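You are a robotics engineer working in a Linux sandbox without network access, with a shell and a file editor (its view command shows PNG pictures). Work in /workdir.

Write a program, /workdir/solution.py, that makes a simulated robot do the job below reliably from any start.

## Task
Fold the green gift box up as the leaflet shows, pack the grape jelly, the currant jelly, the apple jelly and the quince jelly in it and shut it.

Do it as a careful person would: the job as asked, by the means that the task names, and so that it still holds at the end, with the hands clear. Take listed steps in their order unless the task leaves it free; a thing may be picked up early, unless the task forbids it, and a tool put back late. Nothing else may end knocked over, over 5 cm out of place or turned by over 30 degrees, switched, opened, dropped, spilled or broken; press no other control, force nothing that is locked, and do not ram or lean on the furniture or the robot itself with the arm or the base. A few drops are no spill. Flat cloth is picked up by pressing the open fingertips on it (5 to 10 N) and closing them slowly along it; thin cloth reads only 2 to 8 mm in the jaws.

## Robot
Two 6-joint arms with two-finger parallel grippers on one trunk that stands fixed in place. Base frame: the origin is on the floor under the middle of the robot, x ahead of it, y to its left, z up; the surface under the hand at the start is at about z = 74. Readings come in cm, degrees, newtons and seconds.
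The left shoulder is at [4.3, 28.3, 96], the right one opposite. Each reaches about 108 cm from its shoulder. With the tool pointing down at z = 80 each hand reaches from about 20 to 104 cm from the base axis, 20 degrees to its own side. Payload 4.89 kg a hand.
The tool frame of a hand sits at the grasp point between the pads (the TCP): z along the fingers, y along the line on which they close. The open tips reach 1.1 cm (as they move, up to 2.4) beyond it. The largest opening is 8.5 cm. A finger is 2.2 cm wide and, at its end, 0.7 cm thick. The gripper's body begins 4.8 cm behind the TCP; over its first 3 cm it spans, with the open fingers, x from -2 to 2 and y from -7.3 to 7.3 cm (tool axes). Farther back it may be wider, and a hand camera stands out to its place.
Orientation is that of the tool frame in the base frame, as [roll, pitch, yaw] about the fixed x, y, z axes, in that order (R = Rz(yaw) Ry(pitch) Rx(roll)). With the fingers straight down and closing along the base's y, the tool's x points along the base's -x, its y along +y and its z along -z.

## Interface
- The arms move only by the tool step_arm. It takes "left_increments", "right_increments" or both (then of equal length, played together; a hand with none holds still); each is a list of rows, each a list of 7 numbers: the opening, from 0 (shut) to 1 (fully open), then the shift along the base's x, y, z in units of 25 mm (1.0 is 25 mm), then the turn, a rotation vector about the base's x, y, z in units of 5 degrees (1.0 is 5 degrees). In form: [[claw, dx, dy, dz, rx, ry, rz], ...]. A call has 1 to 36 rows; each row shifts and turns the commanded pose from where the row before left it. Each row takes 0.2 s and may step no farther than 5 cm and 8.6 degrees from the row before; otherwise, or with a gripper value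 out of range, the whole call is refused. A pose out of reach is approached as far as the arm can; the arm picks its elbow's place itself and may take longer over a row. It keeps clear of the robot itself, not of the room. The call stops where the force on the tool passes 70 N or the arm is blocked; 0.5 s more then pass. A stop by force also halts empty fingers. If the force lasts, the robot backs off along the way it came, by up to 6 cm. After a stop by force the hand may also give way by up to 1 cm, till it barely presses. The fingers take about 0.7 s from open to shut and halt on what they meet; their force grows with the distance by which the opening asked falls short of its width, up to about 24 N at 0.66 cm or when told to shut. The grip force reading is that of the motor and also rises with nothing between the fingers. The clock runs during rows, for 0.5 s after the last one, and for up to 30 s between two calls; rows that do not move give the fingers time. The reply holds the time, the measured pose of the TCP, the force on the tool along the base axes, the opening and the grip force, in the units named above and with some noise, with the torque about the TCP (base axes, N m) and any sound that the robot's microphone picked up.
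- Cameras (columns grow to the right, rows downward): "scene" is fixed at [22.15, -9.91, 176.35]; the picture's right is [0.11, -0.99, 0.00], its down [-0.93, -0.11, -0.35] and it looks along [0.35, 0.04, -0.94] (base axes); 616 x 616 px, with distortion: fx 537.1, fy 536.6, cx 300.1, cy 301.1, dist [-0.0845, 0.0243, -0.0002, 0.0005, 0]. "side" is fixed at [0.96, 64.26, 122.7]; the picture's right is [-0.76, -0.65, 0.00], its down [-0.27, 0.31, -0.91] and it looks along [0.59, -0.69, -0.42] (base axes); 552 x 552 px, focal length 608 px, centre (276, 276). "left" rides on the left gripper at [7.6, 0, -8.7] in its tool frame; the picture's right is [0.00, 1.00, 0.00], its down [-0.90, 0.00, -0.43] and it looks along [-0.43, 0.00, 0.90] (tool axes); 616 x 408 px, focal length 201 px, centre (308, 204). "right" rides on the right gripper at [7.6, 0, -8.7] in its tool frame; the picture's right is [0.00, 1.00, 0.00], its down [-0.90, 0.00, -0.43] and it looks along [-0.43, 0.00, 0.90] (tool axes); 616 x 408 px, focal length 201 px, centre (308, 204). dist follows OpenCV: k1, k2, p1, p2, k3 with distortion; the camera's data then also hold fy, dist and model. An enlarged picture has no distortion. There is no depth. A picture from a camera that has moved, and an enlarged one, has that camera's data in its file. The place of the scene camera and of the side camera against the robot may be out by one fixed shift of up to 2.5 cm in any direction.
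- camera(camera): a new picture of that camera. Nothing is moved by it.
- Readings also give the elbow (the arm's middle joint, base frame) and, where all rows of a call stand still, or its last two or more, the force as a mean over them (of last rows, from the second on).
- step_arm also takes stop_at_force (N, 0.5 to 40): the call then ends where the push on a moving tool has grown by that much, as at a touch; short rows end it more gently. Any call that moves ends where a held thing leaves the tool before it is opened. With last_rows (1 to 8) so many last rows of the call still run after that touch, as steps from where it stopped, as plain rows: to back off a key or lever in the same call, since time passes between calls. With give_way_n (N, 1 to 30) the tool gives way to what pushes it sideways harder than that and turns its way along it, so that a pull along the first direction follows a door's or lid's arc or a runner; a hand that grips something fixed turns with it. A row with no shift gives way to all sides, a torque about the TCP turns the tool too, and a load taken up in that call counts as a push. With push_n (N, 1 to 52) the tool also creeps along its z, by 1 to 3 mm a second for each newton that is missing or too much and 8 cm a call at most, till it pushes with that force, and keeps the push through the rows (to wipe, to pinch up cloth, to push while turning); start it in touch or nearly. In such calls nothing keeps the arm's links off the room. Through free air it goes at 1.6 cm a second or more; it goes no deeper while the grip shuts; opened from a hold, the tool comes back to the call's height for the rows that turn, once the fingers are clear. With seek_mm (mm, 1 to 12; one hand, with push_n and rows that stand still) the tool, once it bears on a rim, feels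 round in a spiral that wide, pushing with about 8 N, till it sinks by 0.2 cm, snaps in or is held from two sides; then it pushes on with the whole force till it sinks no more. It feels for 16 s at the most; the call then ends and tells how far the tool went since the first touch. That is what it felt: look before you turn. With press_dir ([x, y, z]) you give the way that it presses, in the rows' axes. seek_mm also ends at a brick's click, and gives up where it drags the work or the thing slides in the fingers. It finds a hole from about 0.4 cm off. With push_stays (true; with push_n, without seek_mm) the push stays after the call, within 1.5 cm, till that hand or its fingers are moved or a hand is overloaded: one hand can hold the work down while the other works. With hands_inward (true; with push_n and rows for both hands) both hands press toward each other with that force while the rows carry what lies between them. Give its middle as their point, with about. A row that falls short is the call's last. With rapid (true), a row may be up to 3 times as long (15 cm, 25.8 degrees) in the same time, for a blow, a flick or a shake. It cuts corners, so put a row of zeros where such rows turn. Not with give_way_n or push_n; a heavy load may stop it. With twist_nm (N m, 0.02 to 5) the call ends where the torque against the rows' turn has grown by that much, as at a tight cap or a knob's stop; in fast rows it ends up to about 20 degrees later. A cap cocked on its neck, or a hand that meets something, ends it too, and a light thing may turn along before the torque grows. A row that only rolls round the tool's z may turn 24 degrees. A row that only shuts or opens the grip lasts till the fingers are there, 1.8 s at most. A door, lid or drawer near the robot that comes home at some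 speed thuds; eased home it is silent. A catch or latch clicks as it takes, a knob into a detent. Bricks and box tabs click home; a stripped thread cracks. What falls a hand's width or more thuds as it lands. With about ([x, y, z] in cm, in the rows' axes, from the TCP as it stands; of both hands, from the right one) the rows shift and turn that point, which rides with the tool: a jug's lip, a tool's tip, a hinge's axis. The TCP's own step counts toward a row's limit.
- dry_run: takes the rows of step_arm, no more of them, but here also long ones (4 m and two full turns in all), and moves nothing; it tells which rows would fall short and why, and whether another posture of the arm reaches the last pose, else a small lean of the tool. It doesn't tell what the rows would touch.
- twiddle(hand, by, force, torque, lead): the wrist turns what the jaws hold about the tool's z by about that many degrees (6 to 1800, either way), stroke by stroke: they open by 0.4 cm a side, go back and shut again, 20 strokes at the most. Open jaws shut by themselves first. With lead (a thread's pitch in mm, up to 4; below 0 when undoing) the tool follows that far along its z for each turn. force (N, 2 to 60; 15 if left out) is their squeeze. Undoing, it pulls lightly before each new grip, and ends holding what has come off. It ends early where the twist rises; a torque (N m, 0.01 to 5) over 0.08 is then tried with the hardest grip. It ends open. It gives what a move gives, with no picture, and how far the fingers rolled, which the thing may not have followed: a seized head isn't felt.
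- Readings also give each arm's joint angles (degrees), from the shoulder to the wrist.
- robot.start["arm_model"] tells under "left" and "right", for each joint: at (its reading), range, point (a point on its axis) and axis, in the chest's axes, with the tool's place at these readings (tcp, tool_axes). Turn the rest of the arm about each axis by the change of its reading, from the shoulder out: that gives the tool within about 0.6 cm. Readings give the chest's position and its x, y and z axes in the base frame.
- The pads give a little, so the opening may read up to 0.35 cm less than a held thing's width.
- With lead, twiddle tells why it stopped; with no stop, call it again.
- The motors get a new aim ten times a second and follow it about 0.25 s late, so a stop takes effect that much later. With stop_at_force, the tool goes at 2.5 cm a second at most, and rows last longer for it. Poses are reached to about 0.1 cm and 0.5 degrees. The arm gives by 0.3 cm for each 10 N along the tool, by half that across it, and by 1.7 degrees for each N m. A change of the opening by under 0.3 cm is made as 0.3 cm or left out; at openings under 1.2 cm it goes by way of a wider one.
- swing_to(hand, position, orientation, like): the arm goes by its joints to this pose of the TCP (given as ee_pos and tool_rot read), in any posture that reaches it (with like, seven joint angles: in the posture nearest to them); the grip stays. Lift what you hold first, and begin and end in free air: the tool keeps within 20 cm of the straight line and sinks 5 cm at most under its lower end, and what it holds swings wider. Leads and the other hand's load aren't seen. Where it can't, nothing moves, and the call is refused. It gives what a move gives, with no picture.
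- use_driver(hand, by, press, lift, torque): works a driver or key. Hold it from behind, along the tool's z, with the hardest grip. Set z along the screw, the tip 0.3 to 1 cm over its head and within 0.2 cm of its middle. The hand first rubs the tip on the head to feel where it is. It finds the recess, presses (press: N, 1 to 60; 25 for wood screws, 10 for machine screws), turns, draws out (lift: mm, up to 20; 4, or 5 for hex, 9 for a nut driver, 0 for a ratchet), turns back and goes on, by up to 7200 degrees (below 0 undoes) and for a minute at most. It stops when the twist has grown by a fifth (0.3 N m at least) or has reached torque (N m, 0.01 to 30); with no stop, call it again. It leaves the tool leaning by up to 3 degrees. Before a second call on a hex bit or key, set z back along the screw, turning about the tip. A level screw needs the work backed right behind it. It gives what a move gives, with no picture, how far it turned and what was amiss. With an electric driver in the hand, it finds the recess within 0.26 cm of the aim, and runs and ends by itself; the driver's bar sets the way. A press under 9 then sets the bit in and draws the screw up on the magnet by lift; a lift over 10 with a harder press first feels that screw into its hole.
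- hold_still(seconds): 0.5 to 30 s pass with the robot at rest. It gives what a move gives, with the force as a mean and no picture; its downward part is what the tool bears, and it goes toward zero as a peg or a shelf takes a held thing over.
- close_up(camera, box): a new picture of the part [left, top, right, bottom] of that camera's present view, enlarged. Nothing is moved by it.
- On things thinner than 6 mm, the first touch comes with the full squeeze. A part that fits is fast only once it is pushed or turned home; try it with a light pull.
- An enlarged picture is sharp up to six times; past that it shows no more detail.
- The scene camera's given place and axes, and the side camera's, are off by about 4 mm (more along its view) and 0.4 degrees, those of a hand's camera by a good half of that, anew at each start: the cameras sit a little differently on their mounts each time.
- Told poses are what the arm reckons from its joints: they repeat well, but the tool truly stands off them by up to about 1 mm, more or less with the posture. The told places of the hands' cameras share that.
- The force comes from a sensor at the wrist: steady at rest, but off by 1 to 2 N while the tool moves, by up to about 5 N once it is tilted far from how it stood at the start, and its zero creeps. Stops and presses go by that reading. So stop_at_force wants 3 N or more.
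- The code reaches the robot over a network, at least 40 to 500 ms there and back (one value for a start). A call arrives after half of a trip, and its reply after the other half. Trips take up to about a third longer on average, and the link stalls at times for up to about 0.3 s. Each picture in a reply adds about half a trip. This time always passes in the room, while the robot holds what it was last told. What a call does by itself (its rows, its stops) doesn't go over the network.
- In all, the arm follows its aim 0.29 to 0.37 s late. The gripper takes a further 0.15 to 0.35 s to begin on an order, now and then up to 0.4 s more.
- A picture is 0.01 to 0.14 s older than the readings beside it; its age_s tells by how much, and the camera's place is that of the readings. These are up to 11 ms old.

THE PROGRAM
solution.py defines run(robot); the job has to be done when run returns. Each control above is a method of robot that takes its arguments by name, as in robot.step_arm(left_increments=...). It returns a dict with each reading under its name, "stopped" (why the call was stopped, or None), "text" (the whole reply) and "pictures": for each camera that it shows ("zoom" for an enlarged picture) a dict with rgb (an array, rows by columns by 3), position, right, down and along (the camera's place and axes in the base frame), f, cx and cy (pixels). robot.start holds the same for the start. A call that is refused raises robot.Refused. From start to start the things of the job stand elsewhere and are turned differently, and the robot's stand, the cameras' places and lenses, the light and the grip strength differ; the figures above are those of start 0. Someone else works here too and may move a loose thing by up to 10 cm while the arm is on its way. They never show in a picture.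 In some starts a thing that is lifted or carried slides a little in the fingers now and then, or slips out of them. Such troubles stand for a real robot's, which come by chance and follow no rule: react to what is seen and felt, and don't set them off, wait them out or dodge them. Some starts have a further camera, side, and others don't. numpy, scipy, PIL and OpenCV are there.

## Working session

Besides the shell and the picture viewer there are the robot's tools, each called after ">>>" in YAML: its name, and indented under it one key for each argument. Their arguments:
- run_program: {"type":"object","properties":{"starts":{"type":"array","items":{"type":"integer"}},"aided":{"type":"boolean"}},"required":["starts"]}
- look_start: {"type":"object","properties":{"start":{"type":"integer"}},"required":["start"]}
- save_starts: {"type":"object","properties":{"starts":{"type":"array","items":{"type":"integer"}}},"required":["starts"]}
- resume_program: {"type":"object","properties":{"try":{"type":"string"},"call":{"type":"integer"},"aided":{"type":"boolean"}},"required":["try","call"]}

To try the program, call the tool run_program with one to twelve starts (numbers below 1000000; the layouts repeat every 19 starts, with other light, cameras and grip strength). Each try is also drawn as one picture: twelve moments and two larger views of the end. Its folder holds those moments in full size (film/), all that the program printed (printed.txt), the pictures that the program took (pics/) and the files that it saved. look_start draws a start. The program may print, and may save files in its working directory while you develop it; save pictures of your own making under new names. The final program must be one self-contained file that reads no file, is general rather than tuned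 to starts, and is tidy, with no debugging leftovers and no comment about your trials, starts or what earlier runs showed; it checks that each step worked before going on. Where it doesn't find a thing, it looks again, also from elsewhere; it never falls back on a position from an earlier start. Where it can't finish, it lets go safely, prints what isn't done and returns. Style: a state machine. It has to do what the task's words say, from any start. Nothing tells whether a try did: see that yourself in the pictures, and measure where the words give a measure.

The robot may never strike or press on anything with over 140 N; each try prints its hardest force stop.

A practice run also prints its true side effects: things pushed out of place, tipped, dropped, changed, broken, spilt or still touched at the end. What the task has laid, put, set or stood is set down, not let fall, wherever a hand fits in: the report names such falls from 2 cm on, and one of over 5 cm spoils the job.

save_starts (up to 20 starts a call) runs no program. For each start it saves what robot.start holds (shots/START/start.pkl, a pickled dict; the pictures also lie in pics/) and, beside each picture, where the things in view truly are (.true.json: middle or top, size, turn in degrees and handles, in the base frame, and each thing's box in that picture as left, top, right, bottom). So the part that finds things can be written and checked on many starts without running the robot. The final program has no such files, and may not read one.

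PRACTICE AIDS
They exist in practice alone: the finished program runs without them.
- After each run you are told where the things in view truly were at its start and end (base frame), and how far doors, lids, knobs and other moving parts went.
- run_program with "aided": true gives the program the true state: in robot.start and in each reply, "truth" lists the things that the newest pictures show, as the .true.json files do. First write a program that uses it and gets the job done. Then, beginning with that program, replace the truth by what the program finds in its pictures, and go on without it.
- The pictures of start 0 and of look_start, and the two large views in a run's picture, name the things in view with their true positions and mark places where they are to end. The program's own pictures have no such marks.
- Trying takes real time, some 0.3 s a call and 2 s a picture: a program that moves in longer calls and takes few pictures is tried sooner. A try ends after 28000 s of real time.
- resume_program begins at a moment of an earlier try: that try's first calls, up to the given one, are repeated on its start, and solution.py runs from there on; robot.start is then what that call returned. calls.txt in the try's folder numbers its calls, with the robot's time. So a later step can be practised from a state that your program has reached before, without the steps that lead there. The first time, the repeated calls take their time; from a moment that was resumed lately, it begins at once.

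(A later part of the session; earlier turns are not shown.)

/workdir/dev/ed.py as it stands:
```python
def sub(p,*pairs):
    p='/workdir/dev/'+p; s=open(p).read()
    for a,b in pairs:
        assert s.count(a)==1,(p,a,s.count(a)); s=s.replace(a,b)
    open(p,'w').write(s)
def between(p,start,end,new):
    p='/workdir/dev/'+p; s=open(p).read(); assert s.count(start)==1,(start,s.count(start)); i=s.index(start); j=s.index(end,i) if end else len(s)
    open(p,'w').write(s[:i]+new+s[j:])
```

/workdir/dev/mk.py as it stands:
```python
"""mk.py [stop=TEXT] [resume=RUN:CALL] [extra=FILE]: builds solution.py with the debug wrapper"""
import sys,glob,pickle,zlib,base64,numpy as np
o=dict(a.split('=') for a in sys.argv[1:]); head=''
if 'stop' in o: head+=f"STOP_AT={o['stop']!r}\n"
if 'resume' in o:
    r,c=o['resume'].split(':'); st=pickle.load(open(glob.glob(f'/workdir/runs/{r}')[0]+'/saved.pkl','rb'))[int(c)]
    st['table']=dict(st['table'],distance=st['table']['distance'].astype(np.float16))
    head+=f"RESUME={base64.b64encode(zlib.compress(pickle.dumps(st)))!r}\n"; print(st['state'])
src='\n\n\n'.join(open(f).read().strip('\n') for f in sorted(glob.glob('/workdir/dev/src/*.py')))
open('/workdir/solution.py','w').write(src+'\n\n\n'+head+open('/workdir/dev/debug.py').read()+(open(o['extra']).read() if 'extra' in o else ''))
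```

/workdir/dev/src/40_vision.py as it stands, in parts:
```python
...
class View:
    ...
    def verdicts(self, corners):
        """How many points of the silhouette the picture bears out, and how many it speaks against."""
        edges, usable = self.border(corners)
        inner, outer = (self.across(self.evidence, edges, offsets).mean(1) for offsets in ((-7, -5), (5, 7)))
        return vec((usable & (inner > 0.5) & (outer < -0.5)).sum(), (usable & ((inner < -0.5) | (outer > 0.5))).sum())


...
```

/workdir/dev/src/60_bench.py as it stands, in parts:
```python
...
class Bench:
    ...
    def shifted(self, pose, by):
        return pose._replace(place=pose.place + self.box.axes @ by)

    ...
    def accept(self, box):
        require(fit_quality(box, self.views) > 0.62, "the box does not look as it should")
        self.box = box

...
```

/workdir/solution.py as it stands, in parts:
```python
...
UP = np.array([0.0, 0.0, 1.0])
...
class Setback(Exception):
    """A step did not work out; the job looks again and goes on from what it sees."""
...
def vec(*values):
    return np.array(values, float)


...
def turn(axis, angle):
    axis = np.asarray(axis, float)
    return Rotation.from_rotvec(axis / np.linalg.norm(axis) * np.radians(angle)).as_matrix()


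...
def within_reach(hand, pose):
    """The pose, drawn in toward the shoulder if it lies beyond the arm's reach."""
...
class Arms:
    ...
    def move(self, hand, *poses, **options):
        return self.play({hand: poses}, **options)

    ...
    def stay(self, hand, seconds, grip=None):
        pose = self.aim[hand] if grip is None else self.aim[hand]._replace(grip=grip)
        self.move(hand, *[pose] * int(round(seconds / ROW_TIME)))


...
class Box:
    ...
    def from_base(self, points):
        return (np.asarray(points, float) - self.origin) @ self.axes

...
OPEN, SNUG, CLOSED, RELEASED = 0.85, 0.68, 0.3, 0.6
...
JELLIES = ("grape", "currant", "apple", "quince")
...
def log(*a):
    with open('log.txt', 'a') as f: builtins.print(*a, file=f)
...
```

```bash
cd /workdir && cat dev/src/70_folds.py
```

```text
# -------------------------------------------------------------------------------------- folding

def posed(panel, x, y, angles):
    """Where a point of the flat blank's underside comes to lie with the panels at these angles."""
    return Box(angles).point(panel, x, y)


def steps(start, end, step):
    return np.linspace(start, end, int(np.ceil(abs(end - start) / step)) + 1)[1:]


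class Folder(Bench):
    """The folds.  Card springs back to about 0.6 of its deepest fold, so panels are folded well past upright."""

    DWELL = 7.0  # seconds for which a fold is held so that its crease sets

    def beyond_edge(self, name, along, distance, height):
        """The point this far outward of a flat-lying panel's crease, at this place along the crease."""
        panel = PANELS[name]
        out = vec(*panel.out, 0)
        return out * (panel.hinge + distance) + along * vec(abs(out[1]), abs(out[0]), 0) + height * UP

    def edge_spot(self, name, along, height=0.0):
        reach = PANELS[name].length * cos_sin(np.clip(self.box[name], 0, 90))[0]
        return self.beyond_edge(name, along, reach + HALF_FINGER + 0.7, height)

    def lift_panel(self, hand, holder, name, along, axes, push):
        """Presses the fingertips against a panel's edge and carries it round its crease by friction."""
        out, begin = vec(*PANELS[name].out, 0), float(np.clip(self.box[name], 0, 90))
        self.land(hand, self.edge_spot(name, along), axes)
        self.press(holder, 50.0)
        self.shift(hand, -1.1 * out - 0.08 * UP, shift=0.3)
        for _ in range(3):
            missing = push * np.clip(1.2 - begin / 40, 0, 1) - self.force(hand) @ out
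            if missing < 3:
                break
            self.shift(hand, (-out - 0.4 * max(0.0, -out[0]) * UP) * missing / 30, shift=0.2)
        start = self.shifted(self.arms.aim[hand], UP * self.force(hand)[2] / 30)
        radius = PANELS[name].length - self.force(hand) @ out / 30

        def edge(angle):
            c, s = cos_sin(angle)
            return out * (radius * c + CARD / 2 * s) + UP * (radius * s - CARD / 2 * c)

        parts = vec(3, 6, 10, 14, 19, 25, 32, 40, 48, 57, 66, 75, 85, 95) / 95
        self.arms.move(hand, *[self.shifted(start, edge(begin + part * (95 - begin)) - edge(begin)) for part in parts])

    def fold_over(self, hand, name, along, angle, radius):
        """Folds a raised panel inward to this angle, pushing on its outer face, and lets it spring back."""
        length, axes = PANELS[name].length, self.tool()

        def outside(distance, height):
            return self.at(self.beyond_edge(name, along, distance + HALF_FINGER, height), axes)

        def on_face(fold):
            c, s = cos_sin(fold)
            return outside(radius * c + CARD / 2 * s, CARD / 2 + radius * s - CARD / 2 * c)

        self.arms.move(hand, outside(0, length + 1.2), outside(length + 0.5, length + 1.2),
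                       outside(length + 0.5, 0.4 * length), outside(0.7 * length, 0.4 * length),
                       *map(on_face, steps(54, angle, 11)), shift=2.0)
        self.arms.stay(hand, self.DWELL)
        self.arms.move(hand, *map(on_face, steps(angle, 85, 17)), outside(0.7, length + 1), outside(0, 8), shift=2.0)

    def fold_side(self, sign, effort):
        front, lid = self.hands
        name = SIDE_NAME[sign] + " side"
        self.go({front: self.at(self.edge_spot(name, -1.5, 8.0), self.tool()),
                 lid: self.at((-2 * sign, 3.5, 8.0), self.tool(0, 30))})
        self.confirm()
        self.hold_floor(lid, -2 * sign, 1.5, 30)
        if self.box[name] < 50:
            self.lift_panel(front, lid, name, -1.5, self.tool(), 26.0 + 3 * effort)
        else:
            self.press(lid, 30.0)
        self.fold_over(front, name, -3.5, 166.0, 3.8)

    def hold_floor(self, hand, x, y, lean, force=None):
        self.arms.move(hand, self.at((x, y, 5.0), self.tool(0, lean)))
        self.land(hand, (x, y, CARD), self.tool(0, lean))
        if force:
            self.press(hand, force)

    def fold_ears(self, end, signs):
        """Sweeps the ears at the front (end -1) or back (end 1) round their upright creases into the box."""
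        hand, holder = self.hands if end < 0 else self.hands[::-1]

        def behind(sign, angle, height=1.4):
            c, s = cos_sin(angle)
            along, normal = vec(-sign * s, end * c), vec(sign * c, end * s)
            gap = CARD / 2 + np.abs(normal) @ vec(HALF_FINGER, 1.25)
            return self.at((*(vec(8.65 * sign, 7.06 * end) + 4.0 * along + gap * normal), height), self.tool())

        self.go({hand: behind(signs[0], -65, 8.0), holder: self.at((0, -3 * end, 8.0), self.tool(0, -30 * end))})
        self.confirm()
        self.hold_floor(holder, 0, -3 * end, -30 * end, 20.0)
        for sign in signs:
            self.arms.move(hand, behind(sign, -65, 8.0), shift=4.0)
            self.ease(hand, behind(sign, -65))
            self.arms.move(hand, *[behind(sign, angle) for angle in steps(-65, 155, 13)])
            self.arms.stay(hand, self.DWELL)
            self.arms.move(hand, *[behind(sign, angle) for angle in steps(155, 75, 16)], behind(sign, 75, 8.0))

    def pinch(self, hand, above, point, axes, thickness):
        """From `above`, straddles a wall and shuts the fingers on it at this point."""
        self.ease(hand, self.at(above, axes, 0.55))
        self.arms.move(hand, self.at(point, axes), shift=0.2)
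        self.arms.stay(hand, 0.8)
        require(0.45 * thickness < self.arms.width(hand) < thickness + 0.4, "the fingers missed the wall")

    def unpinch(self, hand):
        self.arms.holding.discard(hand)
        self.arms.move(hand, *[self.arms.pose(hand, 0.45)] * 4)

    def slip_under(self, hand, pose, side):
        """Brings the leaning fingers down outside a lifted edge and then in under it."""
        self.arms.move(hand, self.shifted(pose, (0, 2.5 * side, 4.0)))
        self.ease(hand, self.shifted(pose, (0, 2.5 * side, 0.3)), pose)

    def raise_front(self):
        """Tips the blank up by its near side, gets a finger under the front panels and creases the front wall."""
        front, lid = self.hands

        def under(angle):
            end = posed("inner wall", 4.7, -18.41, {"front wall": angle})
            return self.bearing(end, -1, 90, -np.clip(85 - angle, 8, 35), 1.5)

        axes = self.tool(90, 15)
        self.go({front: self.at((4.7, -21, 8.0), self.tool(90, -35)), lid: self.at((9.3, 3.5, 8.0), axes, 0.55)})
        self.confirm()
        self.pinch(lid, (9.3, 3.5, 1.9), (8.65, 3.5, 1.9), axes, CARD)
        self.shift(lid, 4.5 * UP, shift=1.0)
        self.arms.holding.add(lid)
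        self.slip_under(front, under(13.5), -1)
        require(self.arms.width(lid) > 0.45 * CARD, "the box slipped out of the fingers")
        self.arms.move(lid, self.at((8.65, 3.5, 1.9), axes), shift=0.7, touch=10.0)
        self.press(lid, 15.0)
        self.arms.move(front, *map(under, steps(13.5, 84, 4.5)))
        self.arms.stay(front, 4.0)
        self.arms.move(front, *map(under, steps(84, 38, 10)), self.shifted(under(38), (0, -2.5, 0)))
        self.unpinch(lid)

    def lock_front(self):
        """Rolls the inner wall over the ears, pushes its tabs to their slots and presses them home."""
        front, lid = self.hands

        def against(wall, fold):
            angles = {"front wall": wall, "wall top": min(fold, 90), "inner wall": max(fold - 90, 0)}
            if wall + fold <= 90:
                return self.bearing(posed("inner wall", 0, -18.16, angles), -1, -90, 0, 1.8)
            point = posed("inner wall", 0, -13.19 - np.interp(fold, (80, 150), (3.6, 4.2)), angles)
            return self.bearing(point, np.clip((wall + fold - 180) / 5, -1, 1), -90, 0)

        wall, fold = self.box["front wall"], max(0.0, self.box["wall top"] + self.box["inner wall"])
        first = against(wall - 7, fold)
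        self.go({front: self.raised(first), lid: self.at((0, 5, 8.0), self.tool(0, 33))})
        self.confirm()
        self.hold_floor(lid, 0, 5, 33, 45.0)
        self.arms.move(front, first, *[against(angle, fold) for angle in steps(wall - 7, 90, 5)],
                       *[against(90, angle) for angle in steps(fold, 155, 5)])
        self.arms.move(front, self.at((0, -3.6, 1.1), self.tool(-90, 7)))
        self.arms.heard = ""
        for depth in (5.95, 6.15, 6.35):
            self.seat_tabs(front, depth)
            if "click" in self.arms.heard:
                return
            self.arms.move(front, self.at((0, -3.4, 7.5), self.tool(-90, 7)))
            self.ease(front, self.at((0, -3.4, 1.1), self.tool(-90, 7)))
        raise Setback("the tabs did not click into their slots")

    def seat_tabs(self, hand, depth):
        """Pushes the inner wall's foot till the fingertips are this far forward, then presses on the wall's top."""
        low, upright = self.tool(-90, 14), self.tool(-90)
        self.arms.move(hand, self.at((0, -3.75, 0.5), low))
        self.arms.move(hand, self.at((0, -depth - 0.2, 0.98), low), shift=0.2)
        for _ in range(4):
            if self.tip(hand)[1] < -depth or self.force(hand)[1] > 24:
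                break
            self.shift(hand, (0, -0.25, 0.05))
        self.arms.move(hand, self.at((0, -4.6, 1.2), low), self.at((0, -4.6, 7.0), low), self.at((0, -7.05, 7.0), upright))
        self.arms.move(hand, self.at((0, -7.05, 5.9), upright), self.at((0, -7.05, 5.3), upright), shift=0.3)
        self.press(hand, 22.0)
        self.shift(hand, 2.5 * UP)

    def raise_back(self):
        """Tips the tray by its front wall, gets a finger under the lid's end and creases the back wall."""
        front, lid = self.hands

        def under(angle):
            end = posed("flap", 0, 30.65, {"back wall": angle})
            return self.bearing(end, 1, -90, np.clip(85 - angle, 8, 35), 1.5)

        self.go({front: self.at((0, -7.06, 8.0), self.tool(), 0.55), lid: self.at((0, 33, 8.0), self.tool(-90, 35))})
        self.confirm()
        self.pinch(front, (0, -7.06, 2.6), (0, -7.06, 2.0), self.tool(), 0.96)
        level, foot = self.arms.aim[front], self.box.to_base((0, -7.55, 0))

        def tipped(angle):
            swing = turn(np.cross(self.box.axes[:, 1], UP), angle)
            return Pose(foot + swing @ (level.place - foot), swing @ level.axes, 0.0)

        self.arms.move(front, tipped(3.5), tipped(7.0))
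        self.arms.holding.add(front)
        self.slip_under(lid, under(6.3), 1)
        self.arms.move(front, tipped(3.5), level)
        self.press(front, 10.0)
        self.arms.move(lid, *map(under, steps(6.3, 92, 4.3)))
        self.arms.stay(lid, 3.0)
        self.arms.move(lid, *map(under, steps(92, 30, 10)), self.shifted(under(30), (0, 4, 0)))
        self.unpinch(front)

    def over_lid(self, angle):
        """The pose from which the front hand bears on the lid's inner face with the back wall at this angle."""
        c, s = cos_sin(angle)
        return self.at((0, 7.4 + 10.5 * c - 0.6 * s, CARD / 2 + 10.5 * s + 0.6 * c), self.tool(0, -30))

    def press_lid_flat(self):
        """Presses the lid down on the table; the light tray tips up for it."""
        front, lid = self.hands
        self.go({lid: self.at((0, 36, self.free_height()), self.tool()), front: self.at((0, 4, 14.0), self.tool(0, -30))})
        self.confirm()
        self.arms.move(front, *map(self.over_lid, (70, 60, 50, 40, 30, 20, 10, 5)))
        self.land(front, (0, 17.9, CARD), self.tool(0, -30))
        self.press(front, 10.0)
        self.box = Box(self.box.state, resting_on="lid")

    def release_lid(self):
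        front, lid = self.hands
        self.go({lid: self.at((6, 36, 12.0), self.tool())})
        self.arms.holding.discard(front)
        self.arms.move(front, *map(self.over_lid, (*steps(0, 48, 4), 60, 70)), self.at((0, 6, 17.0), self.tool(0, -30)))
        self.arms.stay(front, 1.0)

    def level_tray(self):
        """Presses the tipped tray down again, which lifts the lid."""
        front, lid = self.hands
        self.go({front: self.at((0, -18, 17.0), self.tool()), lid: self.at((0, 2.5, 17.0), self.tool(0, 30))})
        self.confirm()
        self.ease(lid, self.at((0, 2.5, 5.0), self.tool(0, 30)))
        self.hold_floor(lid, 0, 2.5, 30)
        self.box = Box(self.box.state)

    def fold_flap(self, effort):
        """Creases the flap only lightly: sprung against the inner wall, it is what will hold the lid shut."""
        front, lid = self.hands
        self.go({lid: self.at(self.edge_spot("flap", 0, 8.0), self.tool(90))})
        self.observe()
        self.lift_panel(lid, front, "flap", 0, self.tool(90), 24.0 + 3 * effort)
        self.arms.stay(lid, 2.0)
        self.shift(lid, 1.5 * UP, shift=0.5)
        self.shift(lid, (0, 2, 3))

    def fold_wing(self, sign, effort):
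        front, lid = self.hands
        name = SIDE_NAME[sign] + " wing"
        self.arms.travel({lid: self.route(lid, self.at(self.edge_spot(name, 21.5, 8.0), self.tool()),
                                          self.at((self.tip(lid)[0], 29, 8.0), self.tool()),
                                          self.at((12 * sign, 29, 8.0), self.tool()))})
        self.observe()
        if self.box[name] < 50:
            self.lift_panel(lid, front, name, 21.5, self.tool(), 24.0 + 3 * effort)
        self.fold_over(lid, name, 23.0, 161.0, 3.2)

    def shut_lid(self):
        """One hand backs the box while the other swings the lid over; then the flap is tucked in under way."""
        front, lid = self.hands

        def behind(wall, fold):
            angles = {"back wall": wall, "lid": fold}
            if wall + fold <= 90:
                return self.bearing(posed("lid", 0, 26.3, angles), 1, 90, np.clip(85 - wall - fold, 10, 35), 2.0)
            radius = np.interp(wall + fold, (120, 150, 166, 180), (11.5, 7, 7, 10))
            return self.bearing(posed("lid", 0, 12.53 + radius, angles), 1, 90, 10)

        def tucking(fold, flap, radius):
            point = posed("flap", 0, 26.32 + radius, {"back wall": 90, "lid": fold, "flap": flap})
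            return self.bearing(point, -1, -90, -10)

        wall, fold = self.box["back wall"], max(0.0, self.box["lid"])
        backing, first = self.tool(-90, -25), behind(wall - 8, fold)
        outside = self.shifted(first, (0, 5, 0))
        self.go({front: self.at((0, -10.5, 8.0), backing), lid: self.raised(outside)})
        self.confirm()
        self.ease(front, self.at((0, -10.5, 1.5), backing))
        self.arms.move(front, self.at((0, -8.6, 1.5), backing))
        self.arms.holding.add(front)
        self.ease(lid, outside)
        self.arms.move(lid, first, *[behind(angle, fold) for angle in steps(wall - 8, 90, 5)],
                       *[behind(90, angle) for angle in steps(fold, 64, 5)])
        self.arms.holding = {lid}
        ready = tucking(64, 40, 3.5)
        self.arms.move(front, self.at((0, -12, 2), backing), self.at((0, -12, 11), backing),
                       self.shifted(ready, (0, -1, 1)), ready,
                       *[tucking(64, flap, np.interp(flap, (50, 108), (3.5, 3))) for flap in steps(40, 108, 10)])
        parts = steps(0, 1, 1 / 6)
        self.arms.play({lid: [behind(90, 64 + 12 * part) for part in parts],
                        front: [tucking(64 + 12 * part, 108 - 2 * part, 3 - 0.8 * part) for part in parts]})
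        self.shift(front, (0, -2, 0.5))
        self.shift(front, (0, -6, 4))
        self.arms.move(lid, *[behind(90, angle) for angle in steps(76, 88.5, 3)])
        self.arms.stay(lid, 5.0)
        self.shift(lid, UP, shift=0.3)
        self.shift(lid, 4 * UP, shift=1.0)
```

```bash
cd /workdir && cat dev/x_drop.py; cat dev/x_pack.py; cat dev/src/45_jars.py dev/src/47_fallen.py; grep -A25 "pack the quince" runs/040_start47/log.txt | cut -c1-170
```

```text
class Debug(Debug):
    def __init__(s, robot):
        super().__init__(robot); s.rng = np.random.default_rng(int(robot.start['left_ee_pos'][0] * 100)); s.dropped = set()
        if not RESUME:
            for k in list(s.states):
                if not any(w in k for w in ('blank', 'pack', 'contents')): del s.states[k]
    def take_jar(s, name, hand, grasp, lift, *way):
        if name in s.dropped: return super().take_jar(name, hand, grasp, lift, *way)
        s.dropped.add(name); path = [s.shifted(grasp, lift * UP), *way]; k = s.rng.integers(len(way))
        part = 1.0 if s.rng.uniform() < 0.3 else s.rng.uniform(); p = between(path[k], path[k + 1], part)
        super().take_jar(name, hand, grasp, lift, *way[:k], p)
        p = p._replace(grip=CLOSED, axes=turn(vec(s.rng.normal() * 0.3, -1, 0), 48) @ p.axes)
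        s.arms.move(hand, within_reach(hand, p)); s.arms.loaded = False; s.arms.stay(hand, 1.5, 1.0)
        raise Setback('dropped on purpose')

_init = Debug.__init__
def _only_pack(s, robot):
    _init(s, robot)
    for k in list(s.states):
        if not any(w in k for w in ('blank', 'pack', 'contents')): del s.states[k]
Debug.__init__ = _only_pack
JAR_RADIUS, JAR_HEIGHT = 2.05, 4.0
LID_HUES = {"grape": -62.0, "currant": -3.0, "apple": 41.0, "quince": 19.0}
GOLD_HUE = 40.0
TABLE_TINT = vec(1.0, 0.96, 0.84).astype(np.float32)
Jar = namedtuple("Jar", "name place score")


def balanced(view, centre):
    """The view's colours, scaled so that the table round this point has its usual tint and a red of 1."""
    pixels, _ = view.project(table_grid(centre, 22.0, 1.0))
    colours = view.sample(view.rgb, pixels)[view.sample(view.bright, pixels) > 0.9]
    colours = colours[colours[:, 2] > 0.62 * colours[:, 0]]
    if len(colours) < 30:
        return None
    blueness = colours[:, 2] / colours[:, 0]  # the floor and the leaflet are bluer than the table
    table = np.median(colours[blueness < np.percentile(blueness, 15) + 0.05], 0)
    return view.rgb * (TABLE_TINT / table)


def vividness(rgb):
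    """How far balanced colours stand out from the table's, the card's green apart."""
    neutral = rgb / TABLE_TINT
    high, low = neutral.max(-1), neutral.min(-1)
    return np.clip(((high - low) / (high + 0.1) - 0.14) / 0.2, 0, 1) * (rgb[..., 0] > 1.02 * rgb[..., 1])


def find_jars(views, centre, half_size, cell):
    """Finds jar lids within a square round a point of the table.  The best come first.

    A lid is a colourful disc of the right size with a plain ring round it, except toward the camera,
    where the jar's own side shows.  The hue of the disc tells the jelly.
    """
    grid = table_grid(centre + JAR_HEIGHT * UP, half_size, cell)
    offset = table_grid(vec(0, 0, 0), cell * np.ceil(3.0 / cell), cell)[..., :2]
    radius, bearing = np.linalg.norm(offset, axis=-1), np.arctan2(offset[..., 1], offset[..., 0])
    disc = np.clip((JAR_RADIUS - radius) / cell + 0.5, 0, 1)
    ring = (1 - disc) * (radius < 2.9)
    rim = disc * (radius > 1.55)

    def mean(layer, kernel, total=None):
        return cv2.filter2D(layer, -1, (kernel / (total or kernel.sum())).astype(np.float32))

    score = weight = colour = 0
    for view in views:
        rgb = balanced(view, centre)
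        if rgb is None:
            continue
        pixels, depth = view.project(grid)
        rgb = view.sample(rgb, pixels)
        high, vivid = (rgb / TABLE_TINT).max(-1), vividness(rgb)
        glare = np.clip((high - 1.1) / 0.15, 0, 1)
        yellowness = (rgb[..., 1] - rgb[..., 2]) / (np.abs(rgb[..., 0] - rgb[..., 2]) + 0.05)
        gold = np.maximum(vivid * np.clip((yellowness - 0.1) / 0.25, 0, 1), glare)
        seen = (((high > 0.38) | (vivid > 0.5) | (view.sample(view.green, pixels) > 0.5)) & (depth > 3))
        away = (grid - view.place)[..., :2] / (view.place[2] - grid[..., 2:])
        slant = np.linalg.norm(away, axis=-1)
        around = mean(vivid, ring) + sum(
            away[..., k] / np.maximum(slant, 0.2) * mean(vivid, ring * wave(bearing), ring.sum())
            for k, wave in enumerate((np.cos, np.sin)))
        trust = np.clip(mean(seen.astype(np.float32), disc + ring) * 8 - 7, 0, 1) / (1 + slant ** 2) ** 2
        uneven = np.hypot(*[mean(gold, rim * wave(2 * bearing), rim.sum()) for wave in (np.cos, np.sin)])
        lid = mean(vivid, disc - rim) * (mean(gold, rim) - 2 * uneven)
        score = score + trust * (np.sqrt(np.maximum(lid, 0)) - around)
        colour = colour + trust[..., None] * mean(rgb * vivid[..., None], radius < 1.2)
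        weight = weight + trust
    if np.isscalar(weight):
        return []
    score = score / (weight + 0.02 * len(views))
    peaks = np.argwhere((score == ndimage.maximum_filter(score, int(3 / cell))) & (score > 0.3))
    jars = []
    for i, j in peaks:
        hue = wrap(cv2.cvtColor(colour[i, j].astype(np.float32)[None, None], cv2.COLOR_RGB2HSV)[0, 0, 0])
        name = min(LID_HUES, key=lambda kind: abs(LID_HUES[kind] - hue))
        if abs(LID_HUES[name] - hue) < 35:
            jars.append(Jar(name, grid[i, j] - JAR_HEIGHT * UP, float(score[i, j])))
    return sorted(jars, key=lambda jar: -jar.score)
# A jar that has fallen may rest any way up.  `cap` points from its bottom to its cap.
Posture = namedtuple("Posture", "place cap score")
JELLY, LABELLED, CAP = range(3)


def jar_surface():
    """Points on a jar round its middle, with their normals (scaled by their areas) and the parts that they lie on."""
    points, normals, parts = [], [], []
    for angle in range(0, 360, 15):
        out = vec(*cos_sin(angle), 0)
        for height in np.arange(0.25, JAR_HEIGHT, 0.5):
            points.append(JAR_RADIUS * out + (height - JAR_HEIGHT / 2) * UP)
            normals.append(JAR_RADIUS * out)
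            parts.append(CAP if height > 3.0 else LABELLED if 0.6 < height < 2.4 else JELLY)
        for radius in (0.3, 0.8, 1.3, 1.8):
            for end, part in ((-1, JELLY), (1, CAP if radius > 1.55 else LABELLED)):
                points.append(radius * out + end * JAR_HEIGHT / 2 * UP)
                normals.append(radius * end * UP)
                parts.append(part)
    return np.array(points), np.array(normals), np.array(parts)


def jar_colours(rgb, name):
    """How well each pixel suits each part of this jar."""
    hue, saturation, value = cv2.split(cv2.cvtColor(rgb, cv2.COLOR_RGB2HSV))
    vivid = np.minimum(1.6 * vividness(rgb), 1)

    def near(wanted, tolerance):
        return vivid * np.clip(2 - np.abs(wrap(hue - wanted)) / tolerance, 0, 1)

    golden = near(GOLD_HUE, 9.0)
    metallic = np.clip((1.02 - saturation - 0.25 * value) / 0.1, 0, 1)  # apple jelly has the same hue, but richer
    jelly = near(LID_HUES[name], 25.0 if name == "grape" else 7.0) * (1 - 0.4 * golden * metallic)
    white = np.clip((0.1 - saturation) / 0.03, 0, 1) * (value > 0.5)
    glare = np.clip((value - 1.25) / 0.15, 0, 1) * (saturation < 0.6)
    return np.stack([jelly, np.maximum(jelly, 0.8 * white), np.maximum(golden * (0.6 + 0.4 * metallic), glare)], -1)


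def find_patches(views, centre, half_size, name):
    """The places where there is a patch of this jelly's colour of about a jar's size.  The best come first."""
    cell = 0.25
    grid = table_grid(centre + JAR_RADIUS * UP, half_size, cell)
    radius = np.linalg.norm(table_grid(vec(0, 0, 0), 4.5, cell), axis=-1)
    disc, ring = (mask / mask.sum() for mask in (radius < 1.8, (radius > 3.3) & (radius < 4.5)))
    score, weight = np.zeros(grid.shape[:2]), 0.1
    for view in views:
        rgb = balanced(view, centre)
        if rgb is None:
            continue
        pixels, depth = view.project(grid)
        slant = np.linalg.norm((grid - view.place)[..., :2], axis=-1) / (view.place[2] - grid[..., 2])
        seen = (view.sample(np.maximum(rgb.max(-1), view.green), pixels) > 0.25) & (depth > 3)
        trust = (cv2.filter2D(seen.astype(np.float32), -1, disc) > 0.9) / (1 + slant ** 2) ** 2
        colours = view.sample(jar_colours(rgb, name), pixels)
        jelly, jar, around = (np.abs(cv2.filter2D(layer, -1, kernel)) for layer, kernel in (
            (colours[..., JELLY], disc), (colours.max(-1), disc), (colours[..., JELLY], ring)))
        score, weight = score + trust * (np.sqrt(jelly * jar) - 2 * around), weight + trust
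    score /= weight
    peaks = np.argwhere((score == ndimage.maximum_filter(score, int(4 / cell))) & (score > 0.25))
    return [Jar(name, grid[i, j] - JAR_RADIUS * UP, float(score[i, j]))
            for i, j in sorted(peaks, key=lambda peak: -score[tuple(peak)])]


def fit_posture(view, colours, place, upright_odds):
    """The place near this one and the posture in which a jar best explains the view's colours."""
    points, normals, parts = jar_surface()
    turns = [np.eye(3), turn((0, 1, 0), 180), *(turn(UP, angle) @ turn((0, 1, 0), 90) for angle in range(0, 360, 10))]
    middles = table_grid(place + JAR_RADIUS * UP, 2.0, 0.2).reshape(-1, 1, 3)
    options = []
    for axes in turns:
        rays = view.place - place - JAR_RADIUS * UP - points @ axes.T
        areas = (normals @ axes.T * rays).sum(1) / np.linalg.norm(rays, axis=1) ** 3
        shown, areas = np.flatnonzero(areas > 0), areas[areas > 0]
        pixels, _ = view.project(middles + points[shown] @ axes.T)
        match = view.sample(colours, pixels)[:, np.arange(len(shown)), parts[shown]]
        gain = (match - 0.4) @ areas * (upright_odds if axes is turns[0] else 1.0)
        best, on_cap = gain.argmax(), parts[shown] == CAP
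        shares = [match[best] @ (areas * part) / (areas @ part + 1e-9) for part in (on_cap, ~on_cap)]
        options.append((gain[best], Posture(middles[best, 0] - JAR_RADIUS * UP, axes[:, 2], np.sqrt(np.prod(shares)))))
    return max(options, key=lambda option: option[0])[1]


def find_posture(view, centre, name, upset):
    """The jar as a close view shows it round this point, or None.  Unless upset, it is likely to be upright."""
    spots = [jar for jar in find_jars([view], centre, 13.0, 0.1) if jar.name == name][:1]
    spots += find_patches([view], centre, 13.0, name)[:3]
    colours = jar_colours(balanced(view, centre), name) if spots else None
    postures = [fit_posture(view, colours, spot.place, 0.97 if upset else 1.25) for spot in spots]
    return max((posture for posture in postures if posture.score > 0.6), key=lambda p: p.score, default=None)
== pack the quince jelly call 312 t=713.5 real 1268
  sight37 c314 right quince [ 82.4 -37.8] cap [0. 0. 1.] s0.92 ([82.5, -37.7, 76.0], 0)
   ! 319 stopped in row 6 (right hand): the held thing left the tool; the commanded pose is now the measured one
PRINT pack the quince jelly: the move was stopped: stopped in row 6 (right hand): the held thing left the tool; the commanded pose is now the measured one
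  obs38 c323 (69.2,-3.3,-88) q0.93 e(-0.10,0.08,0.1) bw=34/34
  obs39 c326 (69.4,-3.2,-88) q0.97 e(0.12,0.17,0.1) bw=33/34
== pack the quince jelly call 326 t=741.5 real 1299
  sight40 c328 right quince [ 84.1 -34.3] cap [ 0.3 -0.9  0. ] s0.73 ([84.1, -34.2, 76.1], 90)
  sight41 c330 right quince [ 84.  -34.2] cap [ 0.3 -0.9  0. ] s0.97 ([84.1, -34.2, 76.1], 90)
  righting quince [ 0.34 -0.94  0.  ]
   moved in hand quince [ 0.1   0.   -1.26] 91 4.0
   moved in hand quince [-0.2  -1.02 -0.61] 0 4.09
  sight42 c350 right quince [ 79.8 -36.2] cap [0. 0. 1.] s0.92 ([79.9, -36.2, 76.0], 0)
  obs43 c358 (69.2,-3.2,-89) q0.96 e(0.05,0.08,-0.3)
  sight44 c365 right quince [65.9 -6.9] cap [0. 0. 1.] s0.78 ([65.8, -6.9, 76.3], 0)
== check the contents call 365 t=836.6 real 1407
  obs45 c368 (69.2,-3.3,-89) q0.94 e(0.10,0.05,-0.4)
  packed {'c': [-3.5, 3.5], 'g': [-3.4, -2.2], 'a': [3.3, -1.8], 'q': [3.4, 3.7]}
== shut the lid call 368 t=842.0 real 1412
  obs46 c371 (69.2,-3.2,-89) q0.91 e(0.08,0.11,-0.4)
  obs47 c386 (69.1,-3.3,-89) q0.98 e(0.04,0.03,-0.3) bw=88/88 lid=92/93
PRINT The box is folded, packed and shut.
end call 387 t=896.0 real 1487
```

```bash
cd /workdir && python - <<'EOF'
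import sys; sys.path.insert(0,'dev')
from ed import *
sub('src/40_vision.py',("for offsets in ((-7, -5), (5, 7)))","for offsets in ((-10, -8), (5, 7)))"))
sub('src/60_bench.py',("self.views) > 0.62","self.views) > 0.59"))
EOF
cat > dev/x_drop2.py <<'EOF'

class Debug(Debug):
    def __init__(s, robot):
        super().__init__(robot); s.rng = np.random.default_rng(int(robot.start['left_ee_pos'][0] * 100)); s.dropped = set(s.rng.choice(JELLIES[:2], 1))
    def take_jar(s, name, hand, grasp, lift, *way):
        if name in s.dropped: return super().take_jar(name, hand, grasp, lift, *way)
        s.dropped.add(name); path = [s.shifted(grasp, lift * UP), *way]; k = s.rng.integers(len(way))
        part = s.rng.uniform()
        if s.rng.uniform() < 0.4: k, part = len(way) - 1, s.rng.uniform(0.75, 1.0)
        p = between(path[k], path[k + 1], part)
        super().take_jar(name, hand, grasp, lift, *way[:k], p)
        tilt = 48 if s.rng.uniform() < 0.5 else 1
        log('  dropping', name, s.box.from_base(p.place).round(1), tilt)
        p = p._replace(grip=CLOSED, axes=turn(vec(s.rng.normal() * 0.2, -1, 0), tilt) @ p.axes)
        s.arms.move(hand, within_reach(hand, p)); s.arms.loaded = False; s.arms.stay(hand, 1.5, 0.75)
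        raise Setback('dropped on purpose')
EOF
python dev/mk.py extra=dev/x_drop2.py && python -c "import ast;ast.parse(open('solution.py').read())"; grep -n "0.59\|(-10, -8)" solution.py
```

```text
399:        inner, outer = (self.across(self.evidence, edges, offsets).mean(1) for offsets in ((-10, -8), (5, 7)))
957:        require(fit_quality(box, self.views) > 0.59, "the box does not look as it should")
```

>>> run_program:
  starts: [57,63,65,67,74,82,85,86,94,99]
  aided: true

```text
start 57: the program ran to its end; ended at 1142 s after 589 calls; force stops 0; side effects: jelly apple was dropped, not set down; apple jelly was let fall 6 cm into its place; picture: runs/041_start57/film.png
truly, at the start (base frame, cm): green gift box middle [54.8, 1.7, 74.1], turned 154.0 degrees; grape jelly middle [50.4, 34.8, 76.0], turned 120.0 degrees; green gift box inside top [54.8, 1.5, 74.3], turned 154.0 degrees; currant jelly middle [63.9, -32.9, 76.0], turned -128.0 degrees; apple jelly middle [69.8, 30.4, 76.0], turned 148.0 degrees; quince jelly middle [53.1, -34.9, 76.0], turned 53.0 degrees; green gift box left lid wing middle [55.3, -20.5, 74.1], turned to 0.0 degrees (shut 90.0, open 0.0); green gift box left back ear middle [60.6, -12.1, 74.1], turned to 0.0 degrees (shut 90.0, open 0.0); yellow round brick middle [54.6, -50.6, 75.2], turned -86.0 degrees; red two-by-four building plate middle [61.3, -51.9, 74.5], turned -90.0 degrees; green gift box lid flap middle [42.4, -23.8, 74.1], turned to 0.0 degrees (shut 90.0, open 0.0); green gift box lid middle [46.3, -15.8, 74.1], turned to -0.0 degrees (shut 90.0, open 0.0); black two-by-four brick middle [48.3, -52.1, 75.2], turned 93.0 degrees; black round brick middle [54.5, -57.1, 75.2], turned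 87.0 degrees; green gift box back wall middle [50.5, -7.3, 74.1], turned to -0.0 degrees (shut 90.0, open 0.0); green gift box left side middle [64.9, -3.2, 74.1], turned to -0.0 degrees (shut 90.0, open 0.0)
truly, at the end (base frame, cm): green gift box middle [60.2, 11.6, 74.1], turned -176.0 degrees; grape jelly middle [63.5, 14.0, 76.3], turned -135.0 degrees; green gift box inside top [60.2, 11.4, 74.3], turned -176.0 degrees; currant jelly middle [63.9, 8.3, 76.3], turned -35.0 degrees; apple jelly middle [56.3, 21.1, 76.0], turned 103.0 degrees; quince jelly middle [53.1, -34.9, 76.0], turned 53.0 degrees; green gift box lid flap middle [61.7, -11.5, 87.0], turned to 53.4 degrees (shut 90.0, open 0.0); green gift box lid middle [61.3, -5.7, 81.0], turned to -0.1 degrees (shut 90.0, open 0.0); green gift box right lid wing middle [53.2, -5.4, 82.7], turned to 93.8 degrees (shut 90.0, open 0.0); green gift box left lid wing middle [69.4, -4.3, 82.7], turned to 93.0 degrees (shut 90.0, open 0.0); green gift box wall top middle [59.7, 18.7, 79.3], turned to 86.3 degrees (shut 90.0, open 0.0); green gift box front wall middle [59.7, 19.0, 76.7], turned to 89.4 degrees (shut 90.0, open 0.0); green gift box left front ear middle [65.4, 19.0, 76.7], turned to 89.6 degrees (shut 90.0, open 0.0); green gift box inner wall middle [59.8, 18.3, 76.8], turned to 92.9 degrees (shut 90.0, open 0.0); green gift box right front ear middle [54.0, 18.3, 76.7], turned to 89.6 degrees (shut 90.0, open 0.0); green gift box back wall middle [60.8, 2.1, 75.6], turned to 34.6 degrees (shut 90.0, open 0.0)
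truly, parts that move: green gift box left lid wing turns from 90 (shut) to 0 (open) degrees: 0 at the start, 0 to 157 on the way, 93 at the end; green gift box left back ear turns from 90 (shut) to 0 (open) degrees: 0 at the start, -68.4 to 150 on the way, 87.8 at the end; green gift box lid flap turns from 90 (shut) to 0 (open) degrees: 0 at the start, 0 to 97.7 on the way, 53.4 at the end; green gift box lid turns from 90 (shut) to 0 (open) degrees: -0 at the start, -1.1 to 11.2 on the way, -0.1 at the end; green gift box back wall turns from 90 (shut) to 0 (open) degrees: -0 at the start, -1.3 to 84.5 on the way, 34.6 at the end; green gift box left side turns from 90 (shut) to 0 (open) degrees: -0 at the start, -0 to 157.8 on the way, 90.4 at the end; green gift box inner wall turns from 90 (shut) to 0 (open) degrees: -0 at the start, -0 to 109.4 on the way, 92.9 at the end; green gift box wall top turns from 90 (shut) to 0 (open) degrees: -0 at the start, -0 to 98.1 on the way, 86.3 at the end
pack the grape jelly: dropped on purpose
pack the apple jelly: dropped on purpose
pack the apple jelly: the apple jelly is not to be seen
pack the apple jelly: the apple jelly is not to be seen
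pack the apple jelly: the apple jelly is not to be seen
pack the apple jelly: the apple jelly is not to be seen
pack the apple jelly: the apple jelly is not to be seen
Not done: pack the apple jelly, pack the quince jelly, check the contents, shut the lid

start 63: the program ran to its end; ended at 988 s after 459 calls; force stops 0; side effects: quince jelly was let fall 5 cm into its place; picture: runs/041_start63/film.png
truly, at the start (base frame, cm): green gift box middle [63.9, 1.7, 74.1], turned -169.0 degrees; grape jelly middle [59.6, 31.8, 76.0], turned 16.0 degrees; green gift box inside top [63.9, 1.6, 74.3], turned -169.0 degrees; currant jelly middle [54.8, -32.3, 76.0], turned -116.0 degrees; apple jelly middle [82.9, 32.1, 76.0], turned 86.0 degrees; quince jelly middle [77.7, -35.2, 76.0], turned 25.0 degrees; green gift box lid middle [67.4, -17.4, 74.1], turned to 0.0 degrees (shut 90.0, open 0.0); green gift box lid flap middle [69.0, -26.2, 74.1], turned to 0.0 degrees (shut 90.0, open 0.0); green gift box right lid wing middle [57.5, -19.5, 74.1], turned to 0.0 degrees (shut 90.0, open 0.0); green gift box inner wall middle [61.0, 17.2, 74.1], turned to -0.0 degrees (shut 90.0, open 0.0); green gift box back wall middle [65.7, -8.1, 74.1], turned to -0.0 degrees (shut 90.0, open 0.0); green gift box wall top middle [61.5, 14.4, 74.1], turned to -0.0 degrees (shut 90.0, open 0.0); green gift box left lid wing middle [77.4, -15.8, 74.1], turned to 0.0 degrees (shut 90.0, open 0.0); green gift box right back ear middle [54.7, -10.1, 74.1], turned to 0.0 degrees (shut 90.0, open 0.0); green gift box front wall middle [62.0, 11.5, 74.1], turned to -0.0 degrees (shut 90.0, open 0.0); green gift box left front ear middle [73.0, 13.6, 74.1],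 turned to -0.0 degrees (shut 90.0, open 0.0)
truly, at the end (base frame, cm): green gift box middle [69.7, 14.2, 74.1], turned 161.0 degrees; grape jelly middle [73.6, 15.0, 76.3], turned -96.0 degrees; green gift box inside top [69.7, 14.0, 74.3], turned 161.0 degrees; currant jelly middle [71.9, 9.7, 76.3], turned -47.0 degrees; apple jelly middle [67.3, 17.2, 76.3], turned -11.0 degrees; quince jelly middle [63.8, 13.1, 76.3], turned 126.0 degrees; green gift box lid flap middle [62.1, -7.7, 86.9], turned to 52.0 degrees (shut 90.0, open 0.0); green gift box left lid wing middle [71.9, -4.1, 82.7], turned to 94.5 degrees (shut 90.0, open 0.0); green gift box lid middle [64.0, -2.2, 80.9], turned to -0.1 degrees (shut 90.0, open 0.0); green gift box wall top middle [72.1, 20.9, 79.3], turned to 87.8 degrees (shut 90.0, open 0.0); green gift box right front ear middle [66.7, 22.7, 76.6], turned to 89.6 degrees (shut 90.0, open 0.0); green gift box right lid wing middle [56.6, 1.2, 82.7], turned to 92.2 degrees (shut 90.0, open 0.0); green gift box front wall middle [72.2, 21.2, 76.7], turned to 89.4 degrees (shut 90.0, open 0.0); green gift box inner wall middle [71.9, 20.5, 76.8], turned to 91.4 degrees (shut 90.0, open 0.0); leaflet middle [93.9, -7.4, 87.3], turned -105.0 degrees; green gift box left front ear middle [77.5, 19.0, 76.7], turned to 89.6 degrees (shut 90.0, open 0.0)
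truly, parts that move: green gift box lid turns from 90 (shut) to 0 (open) degrees: 0 at the start, -0.5 to 11.3 on the way, -0.1 at the end; green gift box lid flap turns from 90 (shut) to 0 (open) degrees: 0 at the start, 0 to 94.4 on the way, 52 at the end; green gift box right lid wing turns from 90 (shut) to 0 (open) degrees: 0 at the start, 0 to 155.5 on the way, 92.2 at the end; green gift box inner wall turns from 90 (shut) to 0 (open) degrees: -0 at the start, -0 to 108.8 on the way, 91.4 at the end; green gift box back wall turns from 90 (shut) to 0 (open) degrees: -0 at the start, -0 to 84.3 on the way, 34.2 at the end; green gift box wall top turns from 90 (shut) to 0 (open) degrees: -0 at the start, -0 to 98.2 on the way, 87.8 at the end; green gift box left lid wing turns from 90 (shut) to 0 (open) degrees: 0 at the start, 0 to 159.1 on the way, 94.5 at the end; green gift box right back ear turns from 90 (shut) to 0 (open) degrees: 0 at the start, -70.2 to 154.3 on the way, 87.8 at the end
pack the grape jelly: the fingers missed the grape jelly
pack the apple jelly: dropped on purpose
pack the quince jelly: dropped on purpose
pack the quince jelly: the fingers found no room beside the quince jelly
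pack the quince jelly: the fingers found no room beside the quince jelly
pack the quince jelly: the fingers found no room beside the quince jelly
pack the quince jelly: the fingers found no room beside the quince jelly
pack the quince jelly: the fingers found no room beside the quince jelly
Not done: pack the quince jelly, check the contents, shut the lid

start 65: the program ran to its end; ended at 1162 s after 539 calls; force stops 0; side effects: jelly grape was dropped, not set down; jelly apple was dropped, not set down; grape jelly was let fall 6 cm into its place; apple jelly was let fall 6 cm into its place; picture: runs/041_start65/film.png
truly, at the start (base frame, cm): green gift box middle [68.6, 10.6, 74.1], turned 157.0 degrees; grape jelly middle [69.8, 33.9, 76.0], turned 170.0 degrees; green gift box inside top [68.5, 10.4, 74.3], turned 157.0 degrees; currant jelly middle [69.2, -35.4, 76.0], turned 105.0 degrees; apple jelly middle [87.3, 27.2, 76.0], turned -77.0 degrees; quince jelly middle [76.3, -31.2, 76.0], turned 119.0 degrees; green gift box right front ear middle [62.1, 24.1, 74.1], turned to -0.0 degrees (shut 90.0, open 0.0); green gift box right side middle [58.2, 14.9, 74.1], turned to -0.0 degrees (shut 90.0, open 0.0); green gift box lid flap middle [57.5, -15.6, 74.1], turned to 0.0 degrees (shut 90.0, open 0.0); green gift box left lid wing middle [70.3, -11.5, 74.1], turned to 0.0 degrees (shut 90.0, open 0.0); green gift box front wall middle [72.4, 19.8, 74.1], turned to -0.0 degrees (shut 90.0, open 0.0); green gift box right back ear middle [54.4, 5.8, 74.1], turned to 0.0 degrees (shut 90.0, open 0.0); green gift box wall top middle [73.6, 22.4, 74.1], turned to -0.0 degrees (shut 90.0, open 0.0); yellow round brick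 middle [64.6, -50.6, 75.2], turned -86.0 degrees; green gift box inner wall middle [74.7, 25.1, 74.1], turned to -0.0 degrees (shut 90.0, open 0.0); red two-by-four building plate middle [71.3, -51.9, 74.5], turned -90.0 degrees
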